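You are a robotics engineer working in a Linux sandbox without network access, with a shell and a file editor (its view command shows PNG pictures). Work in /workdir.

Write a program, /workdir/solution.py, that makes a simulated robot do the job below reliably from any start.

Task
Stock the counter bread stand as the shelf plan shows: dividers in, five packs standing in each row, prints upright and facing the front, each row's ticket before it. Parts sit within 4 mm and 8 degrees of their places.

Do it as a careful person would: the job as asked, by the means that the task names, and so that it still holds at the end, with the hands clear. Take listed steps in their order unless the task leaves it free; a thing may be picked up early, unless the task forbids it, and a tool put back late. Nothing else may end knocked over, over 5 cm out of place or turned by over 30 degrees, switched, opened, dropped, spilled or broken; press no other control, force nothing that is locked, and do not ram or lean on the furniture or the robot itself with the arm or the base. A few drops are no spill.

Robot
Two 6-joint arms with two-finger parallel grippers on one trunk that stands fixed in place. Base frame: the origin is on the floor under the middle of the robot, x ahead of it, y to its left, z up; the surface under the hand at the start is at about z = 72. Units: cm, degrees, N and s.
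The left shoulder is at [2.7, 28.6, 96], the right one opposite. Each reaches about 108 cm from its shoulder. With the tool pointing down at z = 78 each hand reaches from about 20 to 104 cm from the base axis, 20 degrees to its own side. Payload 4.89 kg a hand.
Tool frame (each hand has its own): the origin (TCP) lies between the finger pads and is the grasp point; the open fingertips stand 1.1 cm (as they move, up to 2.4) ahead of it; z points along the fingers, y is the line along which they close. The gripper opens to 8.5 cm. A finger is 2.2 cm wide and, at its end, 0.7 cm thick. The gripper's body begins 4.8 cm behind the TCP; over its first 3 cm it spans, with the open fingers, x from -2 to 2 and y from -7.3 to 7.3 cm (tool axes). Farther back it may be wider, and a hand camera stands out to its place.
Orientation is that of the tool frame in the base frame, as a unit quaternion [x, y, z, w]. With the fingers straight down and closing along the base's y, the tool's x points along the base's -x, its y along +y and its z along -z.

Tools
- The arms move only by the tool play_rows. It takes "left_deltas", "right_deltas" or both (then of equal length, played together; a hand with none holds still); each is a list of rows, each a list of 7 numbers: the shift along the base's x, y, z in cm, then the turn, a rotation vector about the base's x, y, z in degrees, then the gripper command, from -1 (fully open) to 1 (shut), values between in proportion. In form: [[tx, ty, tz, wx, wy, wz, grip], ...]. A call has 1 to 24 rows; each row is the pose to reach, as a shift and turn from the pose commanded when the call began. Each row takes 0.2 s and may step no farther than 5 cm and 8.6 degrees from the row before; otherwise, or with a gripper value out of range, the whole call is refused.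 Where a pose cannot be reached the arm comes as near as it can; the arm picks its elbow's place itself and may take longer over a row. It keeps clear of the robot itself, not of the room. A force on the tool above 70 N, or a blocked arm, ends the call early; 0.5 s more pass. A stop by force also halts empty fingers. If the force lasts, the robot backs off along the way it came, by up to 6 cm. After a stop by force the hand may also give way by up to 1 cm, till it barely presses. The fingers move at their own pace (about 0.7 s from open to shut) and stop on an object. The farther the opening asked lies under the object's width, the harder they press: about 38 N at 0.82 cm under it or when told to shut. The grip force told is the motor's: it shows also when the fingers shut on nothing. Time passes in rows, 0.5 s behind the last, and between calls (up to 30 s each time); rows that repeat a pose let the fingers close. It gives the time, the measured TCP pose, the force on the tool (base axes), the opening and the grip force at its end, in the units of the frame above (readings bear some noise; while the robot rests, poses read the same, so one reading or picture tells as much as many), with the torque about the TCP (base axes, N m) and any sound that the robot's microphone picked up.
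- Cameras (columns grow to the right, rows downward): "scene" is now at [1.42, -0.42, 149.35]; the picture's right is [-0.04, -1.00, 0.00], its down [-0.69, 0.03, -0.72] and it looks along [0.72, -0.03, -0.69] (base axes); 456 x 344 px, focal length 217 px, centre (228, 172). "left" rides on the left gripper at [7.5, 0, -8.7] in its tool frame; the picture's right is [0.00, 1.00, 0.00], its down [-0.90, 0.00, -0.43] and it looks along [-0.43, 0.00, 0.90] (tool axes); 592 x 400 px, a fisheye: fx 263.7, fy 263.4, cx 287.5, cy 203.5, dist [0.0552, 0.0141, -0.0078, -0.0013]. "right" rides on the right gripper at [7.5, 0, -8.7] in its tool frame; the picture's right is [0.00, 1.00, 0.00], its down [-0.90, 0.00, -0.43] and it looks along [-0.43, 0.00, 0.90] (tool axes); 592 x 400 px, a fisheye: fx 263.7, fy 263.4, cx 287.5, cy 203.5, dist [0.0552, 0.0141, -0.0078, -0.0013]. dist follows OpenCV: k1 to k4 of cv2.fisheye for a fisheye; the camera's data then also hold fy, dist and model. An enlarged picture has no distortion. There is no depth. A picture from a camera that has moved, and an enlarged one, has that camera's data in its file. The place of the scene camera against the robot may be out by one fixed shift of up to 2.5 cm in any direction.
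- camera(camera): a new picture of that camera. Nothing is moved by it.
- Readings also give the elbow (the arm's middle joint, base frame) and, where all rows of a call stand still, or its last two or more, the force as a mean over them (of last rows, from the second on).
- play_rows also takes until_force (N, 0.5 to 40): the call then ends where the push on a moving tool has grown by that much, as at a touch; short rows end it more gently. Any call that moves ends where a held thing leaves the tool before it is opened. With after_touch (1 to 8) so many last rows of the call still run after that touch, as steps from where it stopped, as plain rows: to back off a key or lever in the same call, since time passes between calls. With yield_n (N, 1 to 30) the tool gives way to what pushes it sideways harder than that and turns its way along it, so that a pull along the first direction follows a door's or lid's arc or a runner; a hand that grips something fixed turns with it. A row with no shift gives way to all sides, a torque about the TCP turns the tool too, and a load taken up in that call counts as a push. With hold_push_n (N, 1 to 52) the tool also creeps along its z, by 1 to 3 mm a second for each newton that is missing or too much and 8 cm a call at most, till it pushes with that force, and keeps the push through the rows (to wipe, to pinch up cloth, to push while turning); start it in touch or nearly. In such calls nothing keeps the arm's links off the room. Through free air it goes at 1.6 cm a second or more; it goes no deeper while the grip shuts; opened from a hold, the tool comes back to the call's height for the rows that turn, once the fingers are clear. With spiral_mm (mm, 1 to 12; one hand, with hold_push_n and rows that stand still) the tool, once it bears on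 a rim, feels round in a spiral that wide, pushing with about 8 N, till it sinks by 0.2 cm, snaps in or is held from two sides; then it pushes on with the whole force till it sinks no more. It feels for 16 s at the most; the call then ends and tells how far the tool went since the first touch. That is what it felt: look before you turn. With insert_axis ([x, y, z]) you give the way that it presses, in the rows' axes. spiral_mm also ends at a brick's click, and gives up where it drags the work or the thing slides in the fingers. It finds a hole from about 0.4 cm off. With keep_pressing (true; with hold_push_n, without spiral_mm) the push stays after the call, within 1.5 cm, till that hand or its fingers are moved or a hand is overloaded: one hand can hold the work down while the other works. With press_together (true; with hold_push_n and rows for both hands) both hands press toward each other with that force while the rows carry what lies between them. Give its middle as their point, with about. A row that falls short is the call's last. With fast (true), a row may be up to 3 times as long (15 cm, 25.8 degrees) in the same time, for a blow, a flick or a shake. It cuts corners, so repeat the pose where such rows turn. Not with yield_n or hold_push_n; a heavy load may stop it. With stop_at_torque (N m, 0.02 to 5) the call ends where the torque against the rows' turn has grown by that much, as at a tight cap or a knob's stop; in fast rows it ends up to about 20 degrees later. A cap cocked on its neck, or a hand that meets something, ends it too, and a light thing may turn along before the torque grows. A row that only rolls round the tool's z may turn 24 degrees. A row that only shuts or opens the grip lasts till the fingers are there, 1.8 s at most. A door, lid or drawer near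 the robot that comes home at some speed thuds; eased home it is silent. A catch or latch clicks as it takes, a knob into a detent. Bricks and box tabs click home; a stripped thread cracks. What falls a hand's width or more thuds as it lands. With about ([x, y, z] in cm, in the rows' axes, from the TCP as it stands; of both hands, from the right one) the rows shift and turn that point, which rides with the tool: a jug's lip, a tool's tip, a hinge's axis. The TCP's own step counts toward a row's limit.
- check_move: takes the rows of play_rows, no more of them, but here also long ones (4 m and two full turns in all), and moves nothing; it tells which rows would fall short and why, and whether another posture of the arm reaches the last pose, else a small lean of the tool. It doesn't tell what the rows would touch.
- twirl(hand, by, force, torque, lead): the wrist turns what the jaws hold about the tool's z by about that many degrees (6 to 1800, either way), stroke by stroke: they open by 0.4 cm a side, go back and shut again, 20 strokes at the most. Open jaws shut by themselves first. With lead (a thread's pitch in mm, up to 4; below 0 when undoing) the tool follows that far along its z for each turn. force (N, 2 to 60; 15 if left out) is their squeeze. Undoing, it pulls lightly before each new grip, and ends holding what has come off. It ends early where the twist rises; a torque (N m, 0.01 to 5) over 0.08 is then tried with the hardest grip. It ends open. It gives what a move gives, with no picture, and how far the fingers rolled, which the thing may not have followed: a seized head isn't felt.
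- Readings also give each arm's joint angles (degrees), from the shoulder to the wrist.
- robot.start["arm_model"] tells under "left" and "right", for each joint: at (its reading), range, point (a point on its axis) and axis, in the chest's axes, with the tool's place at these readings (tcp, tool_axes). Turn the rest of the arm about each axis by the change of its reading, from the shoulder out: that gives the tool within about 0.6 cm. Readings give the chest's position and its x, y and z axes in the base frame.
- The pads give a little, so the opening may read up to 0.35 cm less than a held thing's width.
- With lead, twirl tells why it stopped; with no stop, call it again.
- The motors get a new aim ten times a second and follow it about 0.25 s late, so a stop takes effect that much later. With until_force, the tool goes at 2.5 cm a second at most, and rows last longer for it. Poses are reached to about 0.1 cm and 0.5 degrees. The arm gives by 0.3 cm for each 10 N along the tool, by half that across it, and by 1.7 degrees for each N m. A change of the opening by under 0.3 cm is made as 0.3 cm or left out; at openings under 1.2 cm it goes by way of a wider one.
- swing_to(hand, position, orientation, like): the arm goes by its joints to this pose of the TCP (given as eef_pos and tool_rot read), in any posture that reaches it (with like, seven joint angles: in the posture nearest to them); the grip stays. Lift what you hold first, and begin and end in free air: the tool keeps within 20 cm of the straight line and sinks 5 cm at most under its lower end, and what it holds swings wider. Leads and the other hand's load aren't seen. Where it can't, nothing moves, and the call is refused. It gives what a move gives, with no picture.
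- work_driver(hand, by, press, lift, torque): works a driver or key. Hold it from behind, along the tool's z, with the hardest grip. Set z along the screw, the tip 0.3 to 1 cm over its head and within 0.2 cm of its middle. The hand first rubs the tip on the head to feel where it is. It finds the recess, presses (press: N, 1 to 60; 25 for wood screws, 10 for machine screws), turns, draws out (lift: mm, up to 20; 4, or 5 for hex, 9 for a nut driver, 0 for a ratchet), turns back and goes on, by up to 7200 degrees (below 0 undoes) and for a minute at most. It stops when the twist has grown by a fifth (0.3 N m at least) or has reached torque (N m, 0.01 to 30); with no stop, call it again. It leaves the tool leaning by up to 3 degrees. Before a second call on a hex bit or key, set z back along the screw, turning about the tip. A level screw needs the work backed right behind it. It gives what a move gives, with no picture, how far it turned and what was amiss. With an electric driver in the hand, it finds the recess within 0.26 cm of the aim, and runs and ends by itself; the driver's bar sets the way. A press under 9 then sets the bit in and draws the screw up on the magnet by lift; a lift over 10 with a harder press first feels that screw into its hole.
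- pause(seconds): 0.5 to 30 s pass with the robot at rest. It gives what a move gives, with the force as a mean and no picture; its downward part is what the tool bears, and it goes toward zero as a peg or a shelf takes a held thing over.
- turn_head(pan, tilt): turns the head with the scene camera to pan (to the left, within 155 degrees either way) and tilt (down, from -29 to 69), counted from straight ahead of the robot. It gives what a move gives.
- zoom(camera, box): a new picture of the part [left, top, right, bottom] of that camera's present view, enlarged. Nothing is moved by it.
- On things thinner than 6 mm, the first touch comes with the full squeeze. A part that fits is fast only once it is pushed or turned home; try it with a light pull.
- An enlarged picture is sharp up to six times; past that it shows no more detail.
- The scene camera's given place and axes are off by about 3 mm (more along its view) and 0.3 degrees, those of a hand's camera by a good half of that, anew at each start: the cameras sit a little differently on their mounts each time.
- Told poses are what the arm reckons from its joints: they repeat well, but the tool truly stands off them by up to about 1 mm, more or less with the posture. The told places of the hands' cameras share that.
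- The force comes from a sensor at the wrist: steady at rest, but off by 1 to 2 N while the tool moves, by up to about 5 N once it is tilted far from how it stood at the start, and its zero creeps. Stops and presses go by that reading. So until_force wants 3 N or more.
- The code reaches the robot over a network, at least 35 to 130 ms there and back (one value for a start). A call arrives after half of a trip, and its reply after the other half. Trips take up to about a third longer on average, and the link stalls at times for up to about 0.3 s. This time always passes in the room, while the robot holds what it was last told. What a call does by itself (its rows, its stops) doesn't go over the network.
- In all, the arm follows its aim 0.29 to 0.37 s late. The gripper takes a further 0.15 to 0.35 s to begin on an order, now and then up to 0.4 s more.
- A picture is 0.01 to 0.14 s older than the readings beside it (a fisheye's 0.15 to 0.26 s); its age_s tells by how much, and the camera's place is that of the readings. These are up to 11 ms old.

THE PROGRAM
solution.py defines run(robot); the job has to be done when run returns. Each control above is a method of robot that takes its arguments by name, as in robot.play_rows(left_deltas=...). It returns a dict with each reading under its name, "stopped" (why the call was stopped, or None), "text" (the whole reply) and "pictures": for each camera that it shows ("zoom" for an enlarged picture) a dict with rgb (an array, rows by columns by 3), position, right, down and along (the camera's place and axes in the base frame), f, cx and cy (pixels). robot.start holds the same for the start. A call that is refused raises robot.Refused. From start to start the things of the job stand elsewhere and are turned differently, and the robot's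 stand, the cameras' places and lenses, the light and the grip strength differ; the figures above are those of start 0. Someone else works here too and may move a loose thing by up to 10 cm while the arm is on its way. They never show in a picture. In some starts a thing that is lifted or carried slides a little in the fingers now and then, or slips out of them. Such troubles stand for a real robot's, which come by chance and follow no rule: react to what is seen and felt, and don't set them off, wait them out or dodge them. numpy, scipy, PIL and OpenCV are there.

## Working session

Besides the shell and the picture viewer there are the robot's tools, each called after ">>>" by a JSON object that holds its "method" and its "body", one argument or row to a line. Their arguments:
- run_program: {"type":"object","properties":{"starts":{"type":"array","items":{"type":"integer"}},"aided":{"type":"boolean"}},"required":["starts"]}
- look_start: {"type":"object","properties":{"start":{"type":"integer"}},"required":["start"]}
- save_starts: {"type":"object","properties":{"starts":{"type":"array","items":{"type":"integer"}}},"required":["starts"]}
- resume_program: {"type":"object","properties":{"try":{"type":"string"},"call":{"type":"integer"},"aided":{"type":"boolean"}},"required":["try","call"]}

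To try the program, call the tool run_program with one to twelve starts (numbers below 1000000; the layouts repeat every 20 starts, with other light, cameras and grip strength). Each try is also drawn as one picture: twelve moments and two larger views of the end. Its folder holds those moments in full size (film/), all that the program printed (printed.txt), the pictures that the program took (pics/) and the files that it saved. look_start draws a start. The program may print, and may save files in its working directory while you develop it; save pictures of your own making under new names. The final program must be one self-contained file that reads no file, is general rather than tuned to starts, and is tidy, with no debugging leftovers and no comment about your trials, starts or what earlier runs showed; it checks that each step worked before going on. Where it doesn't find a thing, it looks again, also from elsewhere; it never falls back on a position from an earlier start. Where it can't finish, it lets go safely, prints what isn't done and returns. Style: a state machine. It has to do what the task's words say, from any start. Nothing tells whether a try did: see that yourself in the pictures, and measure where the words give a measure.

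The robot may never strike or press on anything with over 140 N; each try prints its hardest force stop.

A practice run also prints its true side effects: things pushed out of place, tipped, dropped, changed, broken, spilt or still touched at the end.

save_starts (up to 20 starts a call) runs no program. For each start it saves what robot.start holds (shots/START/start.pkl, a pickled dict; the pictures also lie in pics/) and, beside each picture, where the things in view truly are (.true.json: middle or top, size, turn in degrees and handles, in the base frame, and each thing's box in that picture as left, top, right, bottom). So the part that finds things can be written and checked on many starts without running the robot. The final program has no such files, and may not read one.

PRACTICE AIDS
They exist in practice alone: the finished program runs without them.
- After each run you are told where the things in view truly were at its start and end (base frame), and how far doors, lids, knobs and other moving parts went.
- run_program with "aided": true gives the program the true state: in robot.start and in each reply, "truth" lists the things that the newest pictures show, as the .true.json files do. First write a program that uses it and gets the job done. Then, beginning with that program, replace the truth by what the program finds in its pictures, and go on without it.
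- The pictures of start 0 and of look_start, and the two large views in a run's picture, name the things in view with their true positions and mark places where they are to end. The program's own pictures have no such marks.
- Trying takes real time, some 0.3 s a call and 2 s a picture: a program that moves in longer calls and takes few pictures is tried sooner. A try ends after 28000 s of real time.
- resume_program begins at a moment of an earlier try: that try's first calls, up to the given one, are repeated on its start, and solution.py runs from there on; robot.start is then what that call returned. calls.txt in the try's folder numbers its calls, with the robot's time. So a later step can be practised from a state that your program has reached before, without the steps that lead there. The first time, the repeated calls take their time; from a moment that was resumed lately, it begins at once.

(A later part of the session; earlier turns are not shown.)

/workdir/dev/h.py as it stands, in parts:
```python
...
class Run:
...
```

```bash
cd /workdir/dev && cat src/g_job.py; cat b.sh; cat src/z_log.py 2>/dev/null || cat z_log.py
```

```text
# ---------------------------------------------------------------- what is known of the counter

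# seat: the part's pose in the stand's axes.
Task = collections.namedtuple("Task", "part seat")
Leg = collections.namedtuple("Leg", "cost hand grip seat")

COUNTER = np.array([(x, y, TABLE_Z + z) for x, z in ((48, 0), (118, 28)) for y in (-72, 66)])


class GiveUp(Exception):
    pass


class Counter:
    """The stand with the parts that are in it, and the shelf plan behind it."""

    def __init__(self):
        self.stand = self.plan = self.order = None
        self.placed = []

    def find_stand(self, view):
        guesses = headed_all_ways(view.spots("slate", TABLE_Z + 3, 25), shift(z=-3), 15)
        fits = search([STAND], view, guesses, 15, [3, 3, 1.5, 0, 0, 8])
        if fits and fits[0].share > 0.7:
            self.stand = shift(z=TABLE_Z - fits[0].pose[2, 3]) @ fits[0].pose
        return self.stand is not None

    def read_plan(self, view):
        """Finds the card, and reads the rows' colours off it from left to right."""
        label = shift(z=-4.3) @ PLAN_LEAN @ shift(y=-PLAN_COLUMNS[1])
        guesses = [shift(*spot) @ turn(z=angle) @ label
                   for spot in view.spots("yellow", TABLE_Z + 4.4, 8) for angle in range(-45, 46, 15)]
        for card in distinct(search(PLAN, view, guesses, 6, [3, 3, 0.3, 0, 0, 10]), 0.65, 0)[:1]:
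            stripes = [apply(card, [(0, y + 1.1, z) for z in range(9, 24)]) for y in PLAN_COLUMNS]
            order = [max(COLOURS, key=lambda colour: view.painted(colour, stripe)) for stripe in stripes]
            if len(set(order)) == 3:
                self.plan, self.order = card, order
        return self.plan is not None

    def plan_boxes(self):
        return [] if self.plan is None else [(self.plan, *PLAN_BOX)]

    def part_boxes(self, margin=0.0, but=None):
        return [task.part.box(self.stand @ task.seat, margin) for task in self.placed if task is not but]

    def stand_boxes(self):
        return [(self.stand, *box) for box in STAND_BOXES]

    def obstacles(self):
        low_things = (np.eye(4), (0, -200, 0), (200, 200, TABLE_Z + 3.5))
        return [low_things, *self.plan_boxes(), *self.stand_boxes(), *self.part_boxes()]

    def fit_stand(self, view, guess, spread, screens=()):
        """Fits the stand's outline together with the slots, or the dividers in them."""
        dividers = [task for task in self.placed if isinstance(task.part, Divider)]
        shapes = [STAND, *(Shape("white edge", [apply(seat, part.shapes[0].faces[0])]) for part, seat in dividers)]
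        hidden = [*screens, *((guess, *box) for box in SIDE_BOXES * (len(dividers) == 2)),
                  *(task.part.box(guess @ task.seat, (0.3, 0, 0)) for task in self.placed[2:])]
        return fit(shapes + [SLOTS] * (len(dividers) < 2), [view], guess, spread, hidden)

    def tasks(self):
        """The job in the plan's order. The middle row comes last, so that packs can change hands in it."""
        divider, packs = Divider(), [Pack(colour) for colour in self.order]
        return ([Task(divider, shift(1.9, y, 4.9)) for y in SLOT_Y]
                + [Task(packs[row], shift(8.68 - 3.63 * place, ROW_Y[row], 5.7) @ turn(y=15))
                   for row in (0, 2, 1) for place in range(5)]
                + [Task(Ticket(colour), shift(-12.25, y, 3.0)) for colour, y in zip(self.order, ROW_Y)])

    def stops(self, part):
        """Free seats where a part can be left for another hand or grip."""
        def count(y):
            return sum(isinstance(task.part, type(part)) and abs(task.seat[1, 3] - y) < 3 for task in self.placed)

        if isinstance(part, Pack):
            return [shift(-6.5, y, 5.7) for y in ROW_Y if count(y) < 4]
        if isinstance(part, Ticket):
            return [shift(-12.25, y, 3.0) @ turn(z=yaw) for y in ROW_Y if not count(y) for yaw in (0, 180)]
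        return []


def first_leg(counter, hands, task, source):
    """The first leg of the easiest way to bring a part to its seat, or None."""
    part, obstacles = task.part, counter.obstacles()

    def holds(pose):
        costs = {}
        for hand, (index, grip) in itertools.product(hands, enumerate(part.grips)):
            tool = pose @ grip.pose
            if (all(hand.arm.reaches(shift(z=lift) @ tool) for lift in (0, TRAVEL_Z - tool[2, 3]))
                    and not any_inside(apply(tool, gripper_corners(grip.width + part.let_go)), obstacles)):
                strain = 0.5 * max(0.0, 2.5 - hand.arm.solve(tool)[1])
                costs[hand, index] = grip.cost / 2 + strain + abs(tool[1, 3] - hand.arm.base[1]) / 100
        return costs

    def easiest(start, seat, end):
        legs = [Leg(start[key] + end[key], key[0], part.grips[key[1]], seat) for key in start if key in end]
        return min(legs, key=lambda leg: leg.cost, default=Leg(np.inf, None, None, seat))

    seats = [task.seat, task.seat @ turn(z=180)] if isinstance(part, Divider) else [task.seat]
    start, ends = holds(part.as_gripped(source)), [holds(counter.stand @ part.as_set_down(seat)) for seat in seats]
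    ways = [easiest(start, seat, end) for seat, end in zip(seats, ends)]
    for stop in counter.stops(part):
        if min(way.cost for way in ways) > 4 and apart(counter.stand @ stop, source)[0] > 3:
            between = holds(counter.stand @ stop)
            leg = easiest(start, stop, between)
            ways.append(leg._replace(cost=leg.cost + 3 + easiest(between, task.seat, ends[0]).cost))
    return min((way for way in ways if way.hand), key=lambda way: way.cost, default=None)


# ---------------------------------------------------------------- the state machine

class Job:
    """Each state is a method that does one step, checks it and returns the next state."""

    TRIES = 8

    def __init__(self, robot):
        self.link = Link(robot)
        self.hands = [Hand(self.link, side) for side in ("left", "right")]
        self.cameras = {hand: HandCamera(hand) for hand in self.hands}
        self.scene = SceneCamera(self.link)
        self.counter = Counter()
        self.hand = self.hands[0]
        self.todo, self.leg, self.held, self.overview = None, None, None, None
        self.probe, self.standing = np.eye(4), None
        self.loose = {}
        self.visits = collections.Counter()

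    def run(self):
        state = self.prepare
        while state:
            self.visits[state] += 1
            try:
                if self.visits[state] > 3 * self.TRIES:
                    raise GiveUp(f"the step '{state.__name__}' does not succeed")
                state = state()
            except (GiveUp, self.link.robot.Refused) as reason:
                state = self.give_up(reason)

    # -- helpers

    @property
    def task(self):
        return self.todo[0]

    @property
    def part(self):
        return self.task.part

    def use(self, hand):
        """Only one hand works over the counter at a time."""
        if hand is not self.hand:
            self.hand.park()
            self.hand = hand
        return hand

    def look(self, box=None):
        return self.cameras[self.hand].look(box)

    def look_at(self, spot, distance, yaw=0.0):
        """A view of a spot from the hand on its side, or None if no hand gets there."""
        for hand in sorted(self.hands, key=lambda hand: abs(hand.arm.base[1] - spot[1]) - 20 * (hand is self.hand)):
            pose = hand.viewpoint(spot, distance, yaw)
            if pose is not None and not self.use(hand).travel(pose, FULL_OPENING):
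                return self.look()
        return None

    def look_over_counter(self):
        self.hand.park()
        self.overview = self.scene.look(COUNTER, self.counter.plan_boxes())
        return self.overview

    def loose_parts(self, view, expected=None):
        """The poses of the parts of the present kind that the view shows, apart from those in their seats."""
        view.screens += self.counter.part_boxes(0.2)
        return [pose for pose in self.part.sightings(view, expected)
                if not any_inside(pose[:3, 3], self.counter.part_boxes(0.3) + self.counter.plan_boxes())]

    def holding(self):
        grip = self.leg.grip
        return max(self.hand.asked, 0.15) < self.hand.opening < grip.width + 0.5 and self.hand.squeeze > 0.7

    def measure_stand(self, view, screens=()):
        """Brings the stand's pose up to date; False if the view doesn't show it near its last place."""
        found = self.counter.fit_stand(view, self.counter.stand, [0.3, 0.3, 0.04, 0, 0, 0.6], screens)
        note("stand", found.share, found.pose)
        if found.share > 0.55:
            self.counter.stand = shift(z=TABLE_Z - found.pose[2, 3]) @ found.pose
        return found.share > 0.55

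    def tool_for(self, offset):
        """The tool's pose that has the held part this far off its seat, in the stand's axes."""
        seat = self.part.as_set_down(self.leg.seat)
        place = shift(*seat[:3, 3])
        return self.counter.stand @ place @ self.probe @ offset @ inverse(place) @ seat @ inverse(self.held)

    def lookout(self):
        """Beside the seat and over everything, with the camera between the slots or straight over a divider."""
        stand, over = self.counter.stand, self.tool_for(shift(z=14.4 - self.leg.seat[2, 3]))
        eye = (inverse(stand) @ over @ CAMERA_ON_TOOL)[1, 3]
        for y in [0] if isinstance(self.part, Divider) else sorted(SLOT_Y, key=lambda y: abs(y - eye)):
            pose = shift(*((y - eye) * stand[:3, 1])) @ over
            if self.hand.arm.reaches(pose) and self.hand.passes(pose):
                return pose
        return over

    def height_over(self, offset):
        return (self.hand.pose - self.tool_for(offset))[2, 3]

    # -- states

    def prepare(self):
        for hand in self.hands:
            self.cameras[hand].calibrate()
            hand.park()
        return self.survey

    def survey(self):
        counter, overview = self.counter, self.look_over_counter()
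        if not counter.find_stand(overview):
            raise GiveUp("the stand is not to be seen")
        view = self.look_at(counter.stand[:3, 3], 36)
        found = fit([STAND, SLOTS], [view], slide(STAND, view, counter.stand, 14).pose, [2, 2, 0.1, 0, 0, 3],
                    reaches=(24, 12, 6, 3))
        counter.stand = found.pose
        if not self.measure_stand(view):
            return self.survey
        self.scene.calibrate(overview, counter.stand)
        if not counter.read_plan(overview):
            raise GiveUp("the shelf plan is not to be seen")
        overview.screens = counter.plan_boxes()
        for hand in self.hands:
            hand.tall_things = counter.plan_boxes()
        self.todo = counter.tasks()
        return self.choose

    def choose(self):
        self.visits.clear()
        if not self.todo:
            return self.finish
        return self.approach if self.loose.get(self.part) else self.find

    def find(self):
        """Has a hand look wherever the scene camera gives a clue to the part."""
        if self.visits[self.find] > 1:
            self.look_over_counter()
        self.overview.screens = self.counter.plan_boxes() + self.counter.part_boxes(0.5)
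        tried = []
        for clue in self.part.clues(self.overview):
            if all(np.linalg.norm(clue - other) > 8 for other in tried):
                tried.append(clue)
                view = self.look_at(clue, 25)
                self.loose[self.part] = self.loose_parts(view) if view else []
                if self.loose[self.part]:
                    return self.approach
        if self.visits[self.find] > 2:
            raise GiveUp(f"a {self.part.name} is not to be found")
        return self.find

    def approach(self):
        """Hovers over the part and looks again, till it is right under the fingers."""
        source = self.loose[self.part][0]
        self.leg = first_leg(self.counter, self.hands, self.task, source)
        if not self.leg:
            raise GiveUp(f"no hand can bring the {self.part.name} to its place")
        note("leg", self.leg.hand.side, untwist(self.leg.grip.pose @ inverse(FINGERS_DOWN))[3:], self.leg.seat[:3, 3])
        hover = shift(z=8) @ self.part.as_gripped(source) @ self.leg.grip.pose
        if self.use(self.leg.hand).travel(hover, self.leg.grip.ajar):
            return self.approach
        view = self.look()
        if any_inside(source[:3, 3], [(self.counter.stand, (-14, -19, 0), (13, 19, 12))]):
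            found = fit(self.part.shapes, [view], source, self.part.play_in_seat)
            seen = [found.pose] + self.loose[self.part][1:] if found.share > 0.4 else []
        else:
            seen = self.loose_parts(view, source)
        self.loose[self.part] = seen
        if not seen:
            return self.find
        note("part", self.part.name, 1, seen[0])
        return self.grasp if near(levelled(seen[0]), levelled(source), 1.5, 6) else self.approach

    def grasp(self):
        hand, grip = self.hand, self.leg.grip
        tool = self.part.as_gripped(self.loose[self.part][0]) @ grip.pose
        hand.go(shift(z=4.5) @ tool, 1.5)
        if not hand.go(tool, 0.5, until_force=6):
            hand.pinch(grip) if grip.ask else hand.grip(0.0)
            if self.holding():
                self.held = inverse(grip.pose)
                self.loose[self.part].pop(0)
                self.visits[self.back_out] = 0
                return self.carry
            hand.grip(grip.ajar)
        hand.go(shift(z=8) @ tool, 2)
        return self.approach

    def carry(self):
        self.hand.go(shift(z=3) @ self.hand.pose, 1)
        stopped = self.holding() and self.hand.travel(self.lookout())
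        if not self.holding():
            return self.lost
        return self.carry if stopped else self.align

    def align(self):
        """Measures the stand, and the part in the fingers, in one picture."""
        view, tool = self.look(WIDEST if isinstance(self.part, Divider) else WIDE), self.hand.pose
        if not self.measure_stand(view, [self.part.box(tool @ self.held, 0.4)]):
            raise GiveUp("the stand is gone")
        found = self.part.fit_in_hand(view, tool @ self.held)
        note("part", self.part.name, found.share, found.pose)
        if found.share > 0.3:
            self.held = inverse(tool) @ found.pose
        return self.enter

    def enter(self):
        """Brings the part to just over its seat."""
        hand, part = self.hand, self.part
        self.probe = shift(*part.probes[self.visits[self.back_out] % len(part.probes)])
        entry = self.tool_for(part.entry)
        if hand.follow([(shift(z=max(self.height_over(part.entry), 0)) @ entry, 2), (entry, 1.5)]):
            return self.back_out
        return self.perch if isinstance(part, Divider) else self.insert

    def perch(self):
        """Stands a divider in its slots with its nose on the front wall, and grips it anew if it has slid."""
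        hand, perch = self.hand, self.part.perch
        hand.follow([(self.tool_for(shift(z=up) @ perch), step) for up, step in ((1, 0.4), (-0.3, 0.15))],
                    until_force=5)
        sag = self.height_over(perch)
        note("sag", sag, hand.force)
        if sag > 4:
            return self.back_out
        if sag > 0.25 or not self.holding():
            hand.grip(self.leg.grip.ajar)
            hand.go(self.tool_for(perch), 0.4, until_force=5)
            hand.grip(self.leg.grip.ask)
        return self.feel_wall

    def feel_wall(self):
        """Lifts the divider a little and backs it up to the stand's back wall."""
        hand, back = self.hand, self.counter.stand[:3, 0]
        if hand.go(self.tool_for(nose_down(4, -0.7, 4.3)), 0.7):
            return self.back_out
        hand.follow([(self.tool_for(nose_down(4, x, 4.3)), step) for x, step in ((-0.4, 0.1), (0.7, 0.055))],
                    until_force=3)
        felt = (hand.pose - self.tool_for(nose_down(4, 0, 4.3)))[:3, 3] @ back
        note("wall", felt, hand.force)
        self.probe = shift(x=felt - 0.06) @ self.probe
        return self.insert if self.holding() else self.lost

    def insert(self):
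        part = self.part
        self.hand.follow([(self.tool_for(pose), step) for pose, step in part.way_down], until_force=part.push)
        note("in", (self.hand.pose - self.tool_for(np.eye(4)))[:3, 3], self.hand.force)
        return self.release if self.holding() and self.height_over(np.eye(4)) < 0.6 else self.back_out

    def back_out(self):
        """The part has caught on something: it is lifted, and brought up again."""
        if not self.holding():
            return self.lost
        if self.visits[self.back_out] >= self.TRIES:
            raise GiveUp(f"the {self.part.name} does not go in")
        self.hand.go(shift(z=max(1 - self.height_over(self.part.entry), 0)) @ self.hand.pose, 1)
        return self.carry

    def release(self):
        hand, part = self.hand, self.part
        upright, self.held = self.tool_for(np.eye(4)), None
        hand.grip(self.leg.grip.width + part.let_go)
        hand.follow([(shift(z=lift) @ upright, step) for lift, step in ((1.7, 0.35), (3.8, 0.7), (9, 2))])
        return self.verify

    def verify(self):
        view = self.look()
        self.measure_stand(view, [self.part.box(self.counter.stand @ self.leg.seat, (1, 0, 0))])
        part, seat = self.part, self.counter.stand @ self.leg.seat
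        leaned = self.visits[self.lean]
        guess = seat if leaned else self.counter.stand @ part.as_set_down(self.leg.seat)
        found = fit(part.shapes, [view], guess, part.play_in_seat, self.counter.stand_boxes())
        note("part", part.name, found.share, found.pose)
        if found.share < 0.3:
            raise GiveUp("not there")
        if apart(self.leg.seat, self.task.seat)[0] > 0.1:
            self.loose[part].insert(0, found.pose)
            return self.approach
        if isinstance(part, Pack) and not leaned:
            self.standing = found.pose
            return self.lean
        self.counter.placed.append(self.todo.pop(0))
        return self.choose

    def lean(self):
        """Tips the pack back against the one behind it with the outside of the shut fingers."""
        hand, grip = self.hand, self.leg.grip
        foot = shift(*self.standing[:3, 3]) @ turn(z=heading(self.counter.stand))

        def at(x, z):
            return foot @ shift(x, 0, z) @ grip.pose

        hand.follow([(at(-3.2, 6), 1), (at(-3.2, 3.5), 1)], 0.0)
        hand.follow([(at(-3.2, 1.5), 0.5), (at(-1.45, 1.5), 0.25)], until_force=4)
        hand.follow([(at(-1.8, 2), 0.5), (at(0, 9), 2)])
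        hand.grip(grip.ajar)
        return self.verify

    def lost(self):
        """The part has left the fingers: it is looked for afresh."""
        self.held = None
        self.hand.grip(FULL_OPENING)
        self.loose[self.part] = []
        self.visits[self.find] = 1
        return self.find

    def finish(self):
        self.hand.park()
        print("The stand is stocked.")

    def give_up(self, reason):
        self.hand.park()
        print(f"Stopped: {reason}. Not done:", ", ".join(task.part.name for task in self.todo or []))


def run(robot):
    Job(robot).run()
#!/bin/bash
cd /workdir/dev
if [ "$1" = final ]; then cat src/*.py | grep -v '^ *note(' > ../solution.py; else cat src/*.py z_log.py "$@" > ../solution.py; fi
python -m pyflakes ../solution.py 2>/dev/null; python -c "import ast;ast.parse(open('/workdir/solution.py').read())"; wc -l ../solution.py


# ======== DEV LOGGER
import pickle,time,traceback
_EV=[];_OUT=[None];_J=[None];_TR=[None]
np.set_printoptions(suppress=True,precision=2,linewidth=200)
_N={'divider':'divider','green pack':'soft roll pack','blue pack':'milk roll pack','pink pack':'bean roll pack','green ticket':'soft roll ticket','blue ticket':'milk roll ticket','pink ticket':'bean roll ticket'}
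def _truth(name):
    o=[]
    for t in _TR[0] or []:
        if name in t['name']:
            P=shift(*t['centre'])@turn(z=t['yaw']+90)
            if 'stand' in t['name']: P[2,3]=72
            o.append((P,t))
    return o
def _w(*a):
    if _OUT[0] is None: _OUT[0]=open('res.txt','w')
    print(*[round(float(x),2) if isinstance(x,(float,np.floating)) else x for x in a],file=_OUT[0],flush=True)
def note(tag,*a):
    _EV.append(('note',tag,a))
    if tag=='stand':
        T=_truth('stand');P=a[1];_w('   stand',a[0],untwist(inverse(T[0][0])@P)[[0,1,2,5]] if T else (P[:3,3],round(heading(P),1)))
    elif tag=='part':
        P=a[2];T=sorted(_truth(_N[a[0]]),key=lambda t:apart(t[0],P)[0]);S=_J[0].counter.stand;r=untwist(inverse(levelled(P))@P)[3:5]
        e=''
        if T and apart(T[0][0],P)[0]<3: e='err %s dyaw %.1f truetilt %s'%(levelled(P)[:3,:3].T@(P-T[0][0])[:3,3],(heading(P)-heading(T[0][0])+90)%180-90,T[0][1]['tilt'])
        _w('   part',a[0],float(a[1]),'at',(inverse(S)@P)[:3,3],'roll,lean',r.round(1),'yaw %.1f'%heading(inverse(S)@P),e)
    elif tag in('in','sag'): _w('  ',tag,*a,_near())
    else: _w('  ',tag,*a)
def _near():
    J=_J[0];T=sorted(_truth(_N[J.part.name]),key=lambda t:apart(t[0],J.hand.pose)[0]);S=_truth('stand')
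    if not T or not S: return ''
    S=shift(*S[0][0][:3,3])@turn(z=heading(J.counter.stand));P,t=T[0]
    return 'TRUE %s y%d t%d h%s'%((inverse(S)@P)[:3,3],heading(inverse(S)@P),t['tilt'],t['foot_top_z'])
class _Proxy:
    def __init__(s,r): s.r=r;s.start=r.start;s.Refused=r.Refused;s.n=0;_TR[0]=r.start.get('truth')
    def __getattr__(s,name):
        def f(**k):
            r=getattr(s.r,name)(**k);s.n+=1
            if r.get('truth'): _TR[0]=r['truth']
            _EV.append(('call',s.n,name,{a:b for a,b in r.items() if a not in('pictures','text')},[a for a in k]))
            if r.get('stopped'): _w('   STOP call',s.n,r['stopped'][:60],*[(r[h+'_eef_pos'],r[h+'_wrist_force']) for h in('left','right') if h+'_deltas' in k],_near() if 'left the tool' in r['stopped'] else '')
            if 'thud' in r['text']: _w('   THUD call',s.n)
            return r
        return f
_vi=View.__init__
def _view(s,picture,white,correction,screens=()):
    _vi(s,picture,white,correction,screens)
    if not np.isscalar(white):
        _EV.append(('view',dict(picture,rgb=cv2.imencode('.jpg',picture['rgb'][:,:,::-1],[1,96,cv2.IMWRITE_JPEG_SAMPLING_FACTOR,cv2.IMWRITE_JPEG_SAMPLING_FACTOR_444])[1]),white,correction,list(screens),_TR[0],_J[0].hand.pose,_J[0].counter.stand,_J[0].state))
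        _w('   view',sum(e[0]=='view' for e in _EV)-1)
def run(robot):
    View.__init__=_view
    p=_Proxy(robot);job=_J[0]=Job(p);t0=time.time();job.state=''
    import inspect
    src=inspect.getsource(Job) if False else None
    names=[n for n in vars(Job) if not n.startswith('_')];names=names[names.index('prepare'):]
    def wrap(n,f):
        def g(*a):
            job.state=n
            _w(n,job.part.name if job.todo else '',len(job.counter.placed),'call',p.n,'t',job.link.readings.get('time_s'),*a);_EV.append(('state',n));return f(*a)
        g.__name__=n;return g
    for n in names: setattr(job,n,wrap(n,getattr(job,n)))
    try: job.run()
    except Exception: _w(traceback.format_exc());print('CRASH')
    finally:
        try:
            if job.counter.stand is not None:
                v=job.scene.look(apply(job.counter.stand,[(x,y,z) for x in(-15,14) for y in(-20,20) for z in(0,10)]))
                cv2.imwrite('end.png',np.clip(v.colour[:,:,::-1]*200,0,255).astype(np.uint8))
                if _TR[0]:
                    S=_truth('stand')[0][0]
                    for n in _N.values(): _w('END',n,*['(%.1f %.1f %.1f y%d t%d)'%(*(inverse(S)@P)[:3,3],heading(inverse(S)@P),t['tilt']) for P,t in _truth(n)])
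        except Exception: _w(traceback.format_exc())
        _w('real',time.time()-t0);pickle.dump(_EV,open('log.pkl','wb'))
```

```bash
cd /workdir/dev && ls && cat h.py && cat v.py s.py ed.py && cat x_base.py
```

```text
all.png
b.sh
bak
c.py
dump.py
e1.py
e2.py
e3.py
e4.py
e5.py
e6.py
ed.py
g.py
h.py
kin.py
lib0.py
m.png
mk.sh
mont.py
p.py
r.sh
s.py
src
summ.py
t1.py
t10.py
t11.py
t12.py
t13.py
t14.py
t15.py
t16.py
t17.py
t18.py
t19.py
t2.py
t20.py
t21.py
t3.py
t4.py
t5.py
t6.py
t7.py
t8.py
t9.py
tri.py
v.py
x1.py
x_base.py
z_log.py
# dev harness
import pickle,glob,time,sys,os
for _f in sorted(glob.glob('/workdir/dev/src/*.py')): exec(compile(open(_f).read(),_f,'exec'))
note=lambda *a:None
np.set_printoptions(suppress=True,linewidth=220,precision=2)
ST=(1,3,4,8,10,11)
def wp(picture):
    pixels = cv2.GaussianBlur(picture["rgb"], (0, 0), 2).reshape(-1, 3)
    low, high = np.percentile(pixels.min(1), [75, 95])
    return np.median(pixels[(pixels.min(1) >= low) & (pixels.min(1) <= high)], axis=0)
def load(s): return pickle.load(open(f'/workdir/runs/009_start{s}/log.pkl','rb'))
def truth(p,name):
    o=[]
    for t in p['truth']:
        if name in t['name']:
            P=shift(*t['centre'])@turn(z=t['yaw']+90)
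            if 'stand' in t['name']: P[2,3]=72
            if 'pack' in t['name']: P=P@turn(y=90-t['tilt'])
            o.append(P)
    return o
def overlay(view,items,scale=1,screens=(),reach=3):
    im=np.clip(view.colour*200,0,255).astype(np.uint8)[:,:,::-1].copy()
    im=cv2.resize(im,None,fx=scale,fy=scale,interpolation=cv2.INTER_CUBIC)
    Q=lambda q:tuple(np.round(16*((q+.5)*scale-.5)).astype(int).tolist())
    for shape,pose in items:
        a,b=shape.contour(apply(inverse(pose),view.eye))
        for u,v in zip(view.project(apply(pose,a)),view.project(apply(pose,b))): cv2.line(im,Q(u),Q(v),(0,0,255),1,cv2.LINE_AA,4)
        for e in Outline(shape,pose,view,reach,screens).edges: cv2.circle(im,Q(e),14,(0,255,255),-1,cv2.LINE_AA,4)
    return im
def mont(ims,cols,out='/tmp/m.png'):
    h=max(i.shape[0] for i in ims);w=max(i.shape[1] for i in ims);rows=(len(ims)+cols-1)//cols
    M=np.zeros((rows*h,cols*w,3),np.uint8)
    for k,i in enumerate(ims):
        if i.ndim==2: i=np.dstack([np.clip(i*255,0,255).astype(np.uint8)]*3)
        M[k//cols*h:k//cols*h+i.shape[0],k%cols*w:k%cols*w+i.shape[1]]=i
    cv2.imwrite(out,M)
def err(P,T): return untwist(inverse(levelled(T))@P@inverse(T)@levelled(T))
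def old(run):
    L=pickle.load(open(f'/workdir/runs/{run}/log.pkl','rb'))
    for p in L:
        if 'tcp' in p:
            T=shift(*p['tcp']);T[:3,:3]=Rotation.from_quat(p['q']).as_matrix();p['tool']=T
    return L
def resid(v,items,k=10,screens=(),reach=5):
    im=overlay(v,[])
    for sh,P in items:
        o=Outline(sh,P,v,reach,screens)
        for e,n,r in zip(o.edges,o.normals,o.misses(P)): cv2.line(im,tuple(e.round().astype(int).tolist()),tuple((e-k*r*n).round().astype(int).tolist()),(0,0,255) if r<0 else (0,255,0))
    return im
PADSCR=[(turn(z=a),(-3,4.85,-2.3),(3,9,0.85)) for a in (0,180)]
def padcal(L,idx,side):
    w=wp(L[idx[1]]);comp=dict(L[idx[0]]);comp['rgb']=np.max([L[i]['rgb'] for i in idx],0)
    v=View(comp,w,np.eye(4));m=twist(np.mean([untwist(inverse(L[i]['hands'][side][0])@View(L[i],w,np.eye(4)).pose) for i in idx],0));v.pose=m
    v.screens=[(turn(z=a),(-3,4.85,-5),(3,9,0.85)) for a in (0,180)]+[(np.eye(4),(-1.3,-9,-2.7),(0,9,-2.3))]
    f=fit([OPEN_PADS],[v],np.eye(4),[.2,.2,.2,.2,.2,.2],reaches=(16,8,5,3))
    return w,inverse(m)@inverse(f.pose)@m
def calviews(s):
    L=load(s);C={'left':padcal(L,(6,7,8),'left'),'right':padcal(L,(12,13,14),'right'),'scene':(wp(L[4]),np.eye(4))}
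    for p in L: p['view']=View(p,*C[p['cam']],gripper_boxes(*p['hands'][p['cam']]) if p['cam']!='scene' else ())
    return L
def modelfit(build,x0,sig,obs,rounds=4,reaches=(8,5,3)):
    """obs: (view, guess, spread, screens)"""
    x=np.array(x0,float);n=len(x)
    for rd in range(rounds):
        sh=build(x);D=[build(x+0.01*e) for e in np.eye(n)]
        A=np.diag(1/np.array(sig)**2);b=(x-x0)/np.array(sig)**2;out=[];rms=[]
        for v,G,sp,scr in obs:
            f=fit(sh,[v],G,sp,scr,reaches);out.append(f);J=[];R=[];piv=levelled(G);rest=inverse(piv)@G;off=untwist(inverse(piv)@f.pose@inverse(rest))
            for k,s in enumerate(sh):
                o=Outline(s,f.pose,v,4,scr)
                if not len(o.points): continue
                d=s.ends-s.starts;t=np.clip(((o.points[:,None]-s.starts)*d).sum(2)/((d*d).sum(1)+1e-12),0,1)
                e=np.linalg.norm(s.starts+t[...,None]*d-o.points[:,None],axis=2).argmin(1);t=t[np.arange(len(e)),e][:,None]
                r=o.misses(f.pose);cols=[(o.misses(piv@twist(off+0.01*a)@rest)-r)/.01 for a in np.eye(6)]
                for dd in D:
                    o.points=dd[k].starts[e]*(1-t)+dd[k].ends[e]*t;cols.append((o.misses(f.pose)-r)/.01)
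                J.append(np.column_stack(cols));R.append(r)
            if not J: continue
            J=np.vstack(J);R=np.concatenate(R);W=J.T/(1+R**2)/4;H=W@J;g=W@R;sp=np.maximum(sp,1e-3)
            H[:6,:6]+=np.diag(sp**-2.);g[:6]+=off/sp**2;K=H[6:,:6]@np.linalg.inv(H[:6,:6])
            A+=H[6:,6:]-K@H[:6,6:];b+=g[6:]-K@g[:6];rms.append(np.median(abs(R)))
        x-=np.linalg.solve(A,b);print(rd,x,'med',np.mean(rms).round(2),'share',np.mean([f.share for f in out]).round(2))
    print('sd',np.sqrt(np.diag(np.linalg.inv(A))))
    return x,out
def scenecal(L):
    T=truth(L[6],'stand')[0];S=fit([STAND,SLOTS],[L[i]['view'] for i in (6,7,8,12,13,14)],T,[.5,.5,0,0,0,1]).pose
    V=[L[i]['view'] for i in range(1,6)]
    f=fit([STAND],V,slide(STAND,V[0],S,4).pose,[1.5,1.5,1.5,0,0,.3],reaches=(16,10,5,3))
    for i in range(6): L[i]['view'].pose=S@inverse(f.pose)@L[i]['view'].pose
    return S,f
def mosaic(L):
    ref=L[4]['view'];v=View(L[4],np.ones(3),np.eye(4));v.pose=ref.pose;v.centre=ref.centre+[450,220];v.size=np.array([1400,620])
    g=np.stack(np.meshgrid(np.arange(1400),np.arange(620)),-1);v.colour=np.zeros((620,1400,3),np.float32)
    for i in (0,1,2,5,3,4):
        u=L[i]['view'];q=(g-v.centre)/v.focal*u.focal+u.centre;ok=np.all((q>1)&(q<u.size-2),-1);v.colour[ok]=sample(u.colour,q)[ok]
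    return v
class Run:
    def __init__(s,name):
        s.ev=pickle.load(open(glob.glob(f'/workdir/runs/{name}/log.pkl')[0],'rb'));s.v=[e for e in s.ev if e[0]=='view'];s.calls={e[1]:e[3] for e in s.ev if e[0]=='call'}
    def view(s,i):
        _,p,w,c,scr,tr,tool,stand,state=s.v[i];p=dict(p,rgb=cv2.imdecode(p['rgb'],1)[:,:,::-1])
        v=View(p,w,c,scr);v.truth={'truth':tr};v.tool=tool;v.stand=stand;v.state=state;return v
    def notes(s,i):
        k=[j for j,e in enumerate(s.ev) if e is s.v[i]][0];o=[]
        for e in s.ev[k+1:]:
            if e[0]=='view': break
            if e[0]=='note': o.append(e[1:])
        return o
NAMES={'green':'soft roll pack','blue':'milk roll pack','pink':'bean roll pack'}
def packviews():
    "(tag, view, colour, true loose packs)"
    for r in ('015_start12','015_start1','015_start8','013_start7'):
        R=Run(r);first=None;done=collections.Counter()
        for i,e in enumerate(R.v):
            n=[x[1] for k in (i,i+1) if k<len(R.v) for x in R.notes(k) if x[0]=='part']
            if e[8] in('find','approach') and e[1]['f']<500 and (n and 'pack' in n[0][0] or r=='015_start1' and 90<i<97):
                v=R.view(i);c=n[0][0].split()[0] if n else 'blue';T=[t for t in truth(v.truth,NAMES[c]) if t[2,3]<76.5]
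                if n and n[0][2][2,3]>76.5: continue
                if c=='pink':
                    if T: first=T[0]
                    if first is None: continue
                    T=[shift(*(5.17*k*levelled(first)[:3,0]))@first for k in range(5)];k=min(range(5),key=lambda k:apart(T[k],n[0][2])[0]);T=T[k:]
                if T: yield (r,i,e[8]),v,c,T
exec(open('/workdir/dev/h.py').read())
R=Run(sys.argv[1]);sc=float(sys.argv[2]);ims=[]
for i in map(int,sys.argv[3:]):
    v=R.view(i);it=[]
    for tag,a in R.notes(i):
        if tag=='stand': it.append((STAND,a[1]))
        if tag=='part':
            n=a[0].split();P=Divider() if n[0]=='divider' else {'pack':Pack,'ticket':Ticket}[n[1]](n[0]);it+=[(s,a[2]) for s in P.shapes]
    im=overlay(v,it if not os.environ.get('RAW') else [],sc);cv2.putText(im,f'{i} {v.state}',(5,20),0,.6,(255,0,255),2);ims.append(im)
mont(ims,min(len(ims),int(os.environ.get('C',3))))
# event summary
import re,sys,glob
import numpy as np
for d in sorted(glob.glob(f'/workdir/runs/{sys.argv[1]}_start*')):
    o=[];st=None;L=[];cnt={}
    for l in open(d+'/res.txt'):
        if l.startswith('END'): 
            L+=[90-int(x) for x in re.findall(r't(\d+)\)',l) if 'pack' in l];continue
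        if l[0]!=' ':
            w=l.split();st=w[0];cnt[st]=cnt.get(st,0)+1
            if 'call' in w: k=w[w.index('call')-1]
            if st in('back_out','lost','give_up','Traceback'): o.append(f'{st}@{k}')
            continue
        m=re.match(r' +part (\w+ ?\w*) (\S+) at \[(.*?)\] roll,lean \[(.*?)\]',l)
        if m and st=='align':
            z=float(m[3].split()[2])
            if z<14.0 or float(m[2])<.4: o.append(f'slide@{k}:{14.4-z:.1f}/{m[2]}')
        if l.split()[0]=='sag' and float(l.split()[1])>.25: o.append(f'sag@{k}:'+l.split()[1])
        if 'THUD' in l: o.append(f'THUD@{k}')
        if 'STOP' in l and st not in('perch','feel_wall','insert') and not(st=='grasp' and 'left the' in l): o.append(f'stop:{st}@{k}')
    print(d[14:],'find',cnt.get('find'),'appr',cnt.get('approach'),'grasp',cnt.get('grasp'),'lean',min(L,default=0),max(L,default=0),'|',*o[:int(sys.argv[2]) if len(sys.argv)>2 else 14])
def sub(f,a,b):
    import glob
    f=glob.glob('/workdir/dev/src/'+f+'_*.py')[0] if len(f)==1 else f
    s=open(f).read();assert s.count(a)==1,(f,a,s.count(a));open(f,'w').write(s.replace(a,b))
def between(f,a,b,new):
    import glob
    s=open(glob.glob('/workdir/dev/src/'+f+'_*.py')[0]).read();i=s.index(a);j=s.index(b,i);sub(f,s[i:j],new)

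def xinit(robot):
    p=_Proxy(robot);p.start=dict(pickle.load(open('/workdir/shots/0/start.pkl','rb')),**robot.start) if 0 else dict(robot.start,arm_model=ARM)
    p.start.setdefault('chest position',[0,0,96.])
    job=_J[0]=Job(p);job.state='';job.link.call('pause',seconds=0.5);return job
ARM={'left': {'at': [13.89, 16.06, 0.0, 81.83, 97.89, 89.97, 13.9], 'range': [[-170.0, 170.0], [-95.0, 112.0], [0.0, 0.0], [2.0, 164.0], [-66.0, 273.0], [-170.0, 170.0], [-175.0, 175.0]], 'point': [[6.0, 42.0, 0.0], [2.69, 28.6, 0.0], [2.69, 28.6, 0.0], [17.25, 38.5, 40.84], [54.94, 29.18, 35.46], [51.89, 16.85, 35.46], [61.6, 14.44, 25.46]], 'axis': [[0.0, 0.0, -1.0], [0.2401, 0.9708, 0.0], [0.0, 0.0, 0.0], [0.2401, 0.9708, 0.0], [-0.2401, -0.9708, 0.0], [0.9708, -0.2401, -0.0001], [0.0002, 0.0005, 1.0]], 'slides': [False, False, False, False, False, False, False], 'tcp': [61.59, 14.44, 11.25], 'tool_axes': [[-1.0, -0.0002, 0.0002], [-0.0002, 1.0, -0.0005], [-0.0002, -0.0005, -1.0]]}, 'right': {'at': [-7.39, 7.69, 0.0, 106.34, 114.01, 90.01, -7.38], 'range': [[-170.0, 170.0], [-95.0, 112.0], [0.0, 0.0], [2.0, 164.0], [-66.0, 273.0], [-170.0, 170.0], [-175.0, 175.0]], 'point': [[6.0, -42.0, 0.0], [7.77, -28.31, 0.0], [7.77, -28.31, 0.0], [11.73, -42.04, 42.12], [47.24, -46.64, 26.15], [48.87, -34.05, 26.15], [58.78, -35.33, 16.15]], 'axis': [[0.0, 0.0, 1.0], [0.1286, 0.9917, 0.0], [0.0, 0.0, 0.0], [0.1286, 0.9917, 0.0], [-0.1286, -0.9917, 0.0], [-0.9917, 0.1286, 0.0004], [-0.0004, -0.0001, -1.0]], 'slides': [False, False, False, False, False, False, False], 'tcp': [58.78, -35.34, 1.95], 'tool_axes': [[-1.0, 0.0001, 0.0004], [0.0001, 1.0, -0.0001], [-0.0004, -0.0001, -1.0]]}}
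```

```bash
cd /workdir && ls runs | tr '\n' ' '; cat dev/t10.py; cat dev/c.py; cat dev/r.sh; nproc; free -g
```

```text
002_start1 003_start7 004_start12 005_start12 006_start12 007_start12 008_start7 009_start1 009_start10 009_start11 009_start3 009_start4 009_start8 010_start12 010_start7 011_start12 011_start7 012_start12 012_start7 013_start1 013_start12 013_start7 013_start8 014_start12 015_start1 015_start12 015_start7 015_start8 016_start7 017_start7 018_start12 019_start8 020_start0 020_start13 020_start14 020_start15 020_start17 020_start2 020_start3 020_start4 020_start5 020_start6 020_start7 020_start9 exec(open('/workdir/dev/h.py').read())
import json
class R: pass
def feas(H,part,pose,obst):
    o={}
    for h in H:
        for i,g in enumerate(part.grips):
            t=pose@g.pose
            if h.arm.reaches(t,0.3) and h.arm.reaches(shift(z=TRAVEL_Z-t[2,3])@t,0.3) and not any_inside(apply(t,gripper_corners(g.width+0.9)),obst): o[h.side[0],i]=g.cost
    return o
def route(H,part,src,goal,stops,obst):
    A,B=feas(H,part,src,obst),feas(H,part,goal,obst)
    leg=lambda A,B:min([(A[k],k) for k in A if k in B],default=(99,None))
    best=[(leg(A,B)[0],[leg(A,B)[1]])]
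    for n,p in stops:
        M=feas(H,part,p,obst);best.append((leg(A,M)[0]+leg(M,B)[0]+3,[leg(A,M)[1],n,leg(M,B)[1]]))
    c,r=min(best,key=lambda b:b[0])
    return ('X%d%d'%(bool(A),bool(B))) if c>90 else '>'.join(x if isinstance(x,str) else x[0]+str(x[1]) for x in r)
for s in range(20):
    r=R();r.start=pickle.load(open(f'/workdir/shots/{s}/start.pkl','rb'));link=Link(r);H=[Hand(link,x) for x in('left','right')]
    T={}
    for c in ('scene','left','right'):
        for t in json.load(open(f'/workdir/shots/{s}/pics/000_{c}.true.json'))['things']: T[t['name'],tuple(t['centre'])]=t
    p={'truth':list(T.values())};S=truth(p,'stand')[0]
    q={1:(102.3,6.9,1),3:(109.5,5.7,2),4:(103.3,4.3,5),8:(96.1,-2.7,-5),10:(92.2,-15.2,-6),11:(97.2,3.3,2)}.get(s,(S[0,3]+19,S[1,3]+5,0));P=Fit(shift(q[0],q[1],72.1)@turn(z=q[2])@PLAN_LEAN,0)
    obst=[(P.pose,np.array(PLAN_BOX[0])-1.5,np.array(PLAN_BOX[1])+[20,1.5,1.5]),(np.eye(4),(0,-99,0),(200,99,75.5))]+[(S,*b) for b in STAND_BOXES]
    o=['D',*[route(H,Divider(),d,S@shift(1.8,y,4.9),[],obst) for d,y in zip(truth(p,'divider'),SLOT_Y)]]
    obst+=[Pack('green').box(S@shift(8.7-3.7*k,y,5.7)@turn(y=15)) for k in range(5) for y in ROW_Y]
    m=truth(p,'milk roll pack')[0];g=truth(p,'soft roll pack')[0]
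    for n,src,y in (('G',g,12.6),('B',m,0),('P',m@shift(y=-12.5),-12.6)):
        o+=[n]+[route(H,Pack('green'),levelled(src)@shift(5.17*k-.6),S@shift(7.9-3.7*k,y,5.7)@turn(y=-4),[('F%d'%i,S@shift(-6.6,yy,5.7)@turn(y=-6)) for i,yy in enumerate(ROW_Y) if yy in(y,0)],obst) for k in (0,2,4)]
    tk=truth(p,'soft roll ticket')[0];o+=['T']
    for k,y in ((0,12.6),(2,0),(1,-12.6)):
        o+=[route(H,Ticket('green'),tk@shift(y=7.6*k),S@shift(-12.25,y,3),[('H%d'%i,S@shift(-12.25,yy,3)) for i,yy in enumerate(ROW_Y)]+[('R%d'%j,tk@shift(y=7.6*j)) for j in range(3)],obst)]
    print(s,*o,'|',(m@shift(20.7))[:2,3].round(),(m@shift(20.7,-12.5))[:2,3].round(),(g@shift(20.7))[:2,3].round())
exec(open('/workdir/dev/h.py').read())
R=Run(sys.argv[1]);name=sys.argv[2];side=sys.argv[3]
for n in range(int(sys.argv[4]),int(sys.argv[5])+1):
    c=R.calls.get(n)
    if not c or 'truth' not in c or side+'_eef_pos' not in c: continue
    st=truth(c,'stand')
    if not st: print(n,'no stand');continue
    S=st[0]
    print(n,c['time_s'],apply(inverse(S),c[side+'_eef_pos']),'F',c[side+'_wrist_force'],'T',c[side+'_ft_torque'],'o',c[side+'_opening'],c[side+'_grasp_force'],*[(apply(inverse(S),t['centre']).round(1).tolist(),t['yaw'],t['tilt'],t['foot_top_z']) for t in c['truth'] if name in t['name'] and np.linalg.norm(np.array(t['centre'])-c[side+'_eef_pos'])<float(os.environ.get('D',20))],(c['stopped'] or '')[:int(os.environ.get('S',20))])
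#!/bin/bash
# compact res
awk '/^   view/{printf " v%s",$2;next} /^   /{sub(/^ +/," | ");printf "%s",$0;next} {printf "\n%s",$0}' /workdir/runs/$1/res.txt | sed 's/stopped in row/row/; s/(right hand): the force on the tool[a-z ]*//; s/(left hand): the force on the tool[a-z ]*//; s/  */ /g'
2
               total        used        free      shared  buff/cache   available
Mem:               3           0           3           0           0           3
Swap:              0           0           0
```

```bash
cd /workdir/dev && ./r.sh 020_start3 | tail -32 | cut -c1-260; echo; echo ======; ./r.sh 020_start4 | tail -22 | cut -c1-260
```

```text
enter green pack 2 call 108 t 230.5
insert green pack 2 call 109 t 233.1 | in [-0.82 0.45 6.72] [-0.9 -0.1 -1. ] TRUE [ 7.69 11.79 12.7 ] y-17 t91 h[81.3, 88.0]
back_out green pack 2 call 111 t 237.0
carry green pack 2 call 112 t 238.6
align green pack 2 call 114 t 242.3 v18 | stand 0.89 [ 0.1 0.09 -0.06 0.08] | part green pack 0.77 at [ 7.82 0.92 14.42] roll,lean [-0.1 0.2] yaw -0.0 err [ 0.18 -0.04 -0.28] dyaw -0.9 truetilt 88
enter green pack 2 call 115 t 242.3
insert green pack 2 call 116 t 245.0 | in [-0.94 0.48 7.31] [-1.8 0.1 -0.6] TRUE [ 7.62 11.58 13.3 ] y-17 t91 h[81.9, 88.6]
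back_out green pack 2 call 118 t 248.5
carry green pack 2 call 119 t 249.9
align green pack 2 call 121 t 253.8 v19 | stand 0.87 [ 0.13 0.06 -0.05 0.14] | part green pack 0.78 at [ 7.85 1.01 14.41] roll,lean [-0.2 -0.3] yaw -0.3 err [ 0.26 -0.06 -0.29] dyaw -1.2 truetilt 88
enter green pack 2 call 122 t 253.8
insert green pack 2 call 123 t 256.2 | in [-0.79 0.45 7.26] [-0.6 -0.9 -0.6] TRUE [ 7.69 11.79 13.2 ] y-17 t91 h[81.9, 88.6]
back_out green pack 2 call 125 t 259.7
carry green pack 2 call 126 t 261.4
align green pack 2 call 128 t 265.1 v20 | stand 0.87 [ 0.1 0.07 -0.08 0.07] | part green pack 0.76 at [ 7.84 0.88 14.36] roll,lean [-0.1 0.4] yaw 0.2 err [ 0.19 -0. -0.34] dyaw -0.8 truetilt 88
enter green pack 2 call 129 t 265.1
insert green pack 2 call 130 t 267.7 | in [-1. 0.52 7.16] [-1.2 -0.8 0.1] TRUE [ 7.63 11.49 13.2 ] y-17 t91 h[81.8, 88.5]
back_out green pack 2 call 132 t 271.5
carry green pack 2 call 133 t 273.2
align green pack 2 call 135 t 277.1 v21 | stand 0.88 [ 0.11 0.08 -0.06 0.11] | part green pack 0.75 at [ 7.82 0.92 14.48] roll,lean [ 0.2 -0.5] yaw -0.2 err [ 0.19 -0.04 -0.32] dyaw -1.1 truetilt 88
enter green pack 2 call 136 t 277.1
insert green pack 2 call 137 t 279.7 | in [-0.68 0.43 7. ] [-0.5 -0.6 -0.1] TRUE [ 7.67 11.89 13. ] y-18 t91 h[81.6, 88.4]
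back_out green pack 2 call 139 t 283.4
give_up green pack 2 call 139 t 283.4 the green pack does not go in v22
END divider (1.8 6.3 4.9 y180 t0) (1.9 -6.3 4.9 y0 t0)
END soft roll pack (60.0 -34.5 29.8 y-169 t87) (27.5 -5.3 3.7 y103 t76) (26.3 -0.2 3.7 y103 t75) (25.0 4.8 3.7 y103 t75) (23.9 9.8 3.7 y103 t75)
END milk roll pack (-39.7 -16.3 3.7 y99 t76) (-40.5 -11.2 3.7 y98 t75) (-41.3 -6.1 3.7 y99 t76) (-42.1 -0.9 3.7 y99 t76) (-42.9 4.1 3.7 y98 t74)
END bean roll pack (-27.3 -14.5 3.7 y99 t76)
END soft roll ticket (33.3 21.9 3.0 y67 t0)
END milk roll ticket (19.3 27.9 3.0 y67 t0)
END bean roll ticket
real 428.91

======
enter green pack 2 call 110 t 213.2
insert green pack 2 call 111 t 215.4 | in [-0.13 0.39 6.69] [ 0.7 -0.7 0.1] TRUE [ 7.66 12.84 12.5 ] y-19 t93 h[81.0, 87.9]
back_out green pack 2 call 113 t 219.2
carry green pack 2 call 114 t 220.8
align green pack 2 call 116 t 224.4 v19 | stand 0.83 [-0.03 0.09 0.05 0.19] | part green pack 0.7 at [ 7.77 3.18 14.39] roll,lean [-0.3 0.7] yaw 0.1 err [ 0.07 -0.25 -0.11] dyaw -0.7 truetilt 89
enter green pack 2 call 117 t 224.4
insert green pack 2 call 118 t 226.5 | in [0.02 0.4 6.5 ] [ 0.7 -0.7 0.2] TRUE [ 7.67 12.94 12.3 ] y-19 t93 h[80.8, 87.8]
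back_out green pack 2 call 120 t 230.4
carry green pack 2 call 121 t 232.0
align green pack 2 call 123 t 235.4 v20 | stand 0.84 [-0.05 0.08 0.07 0.2 ] | part green pack 0.71 at [ 7.77 3.08 14.43] roll,lean [-0.1 0.1] yaw 0.1 err [ 0.07 -0.26 -0.07] dyaw -0.7 truetilt 90
enter green pack 2 call 124 t 235.4
insert green pack 2 call 125 t 237.6 | in [0.08 0.45 5.04] [ 0.9 -1. 0.3] TRUE [ 7.67 12.94 10.8 ] y-19 t94 h[79.3, 86.4]
back_out green pack 2 call 127 t 242.2
give_up green pack 2 call 127 t 242.2 the green pack does not go in v21
END divider (1.8 6.3 4.9 y0 t0) (1.8 -6.3 4.9 y0 t0)
END soft roll pack (44.6 -47.6 29.8 y-6 t84) (22.0 -16.1 3.7 y81 t76) (22.8 -11.0 3.7 y81 t75) (23.6 -5.9 3.7 y81 t75) (24.3 -0.8 3.7 y81 t75)
END milk roll pack (-42.9 0.0 3.7 y89 t76) (-42.9 5.3 3.7 y89 t75) (-42.8 10.4 3.7 y89 t76) (-42.8 15.6 3.7 y89 t76) (-42.7 20.7 3.7 y88 t74)
END bean roll pack (-30.4 -0.1 3.7 y89 t76)
END soft roll ticket (40.4 10.9 3.0 y85 t0)
END milk roll ticket (25.3 12.2 3.0 y85 t0)
END bean roll ticket
real 361.8
```

```bash
cd /workdir/dev && python - <<'E'
exec(open('/workdir/dev/h.py').read())
R=Run('020_start3')
for n,c in R.calls.items():
    ks=[k for k in c if 'reach' in k]
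    if ks: print(n,ks,[c[k] for k in ks],c['stopped']);break
print([k for k in c])
E
ls /workdir/runs/020_start3; python -c "
from PIL import Image
ims=[Image.open(f'/workdir/shots/{s}/pics/000_scene.png') for s in (3,4,0,1)]
w,h=ims[0].size
M=Image.new('RGB',(w*2*3//2,h*2*3//2))
for i,m in enumerate(ims): M.paste(m.crop((76,40,380,269)).resize((w*3//2,h*3//2),Image.LANCZOS),(i%2*w*3//2,i//2*h*3//2))
M.save('/tmp/m.png')"
```

```text
88 ['right hand out of reach, approached as far as the arm can'] ['row 7 (row 7: joint 3 at its end (1 is at the shoulder); short by 1.9 cm and 3.0 degrees)'] None
['stopped', 'time_s', 'left_eef_pos', 'left_tool_rot', 'left_wrist_force', 'left_ft_torque', 'left_opening', 'left_grasp_force', 'left_joint angles', 'left_elbow', 'right_eef_pos', 'right_tool_rot', 'right_wrist_force', 'right_ft_torque', 'right_opening', 'right_grasp_force', 'right_joint angles', 'right_elbow', 'right hand out of reach, approached as far as the arm can', "right joints allow a turn about the tool's z of", 'chest position', 'chest axes', 'head pan, tilt', 'truth']
calls.txt
end.png
film
film.png
log.pkl
pics
printed.txt
res.txt
solution.py
```

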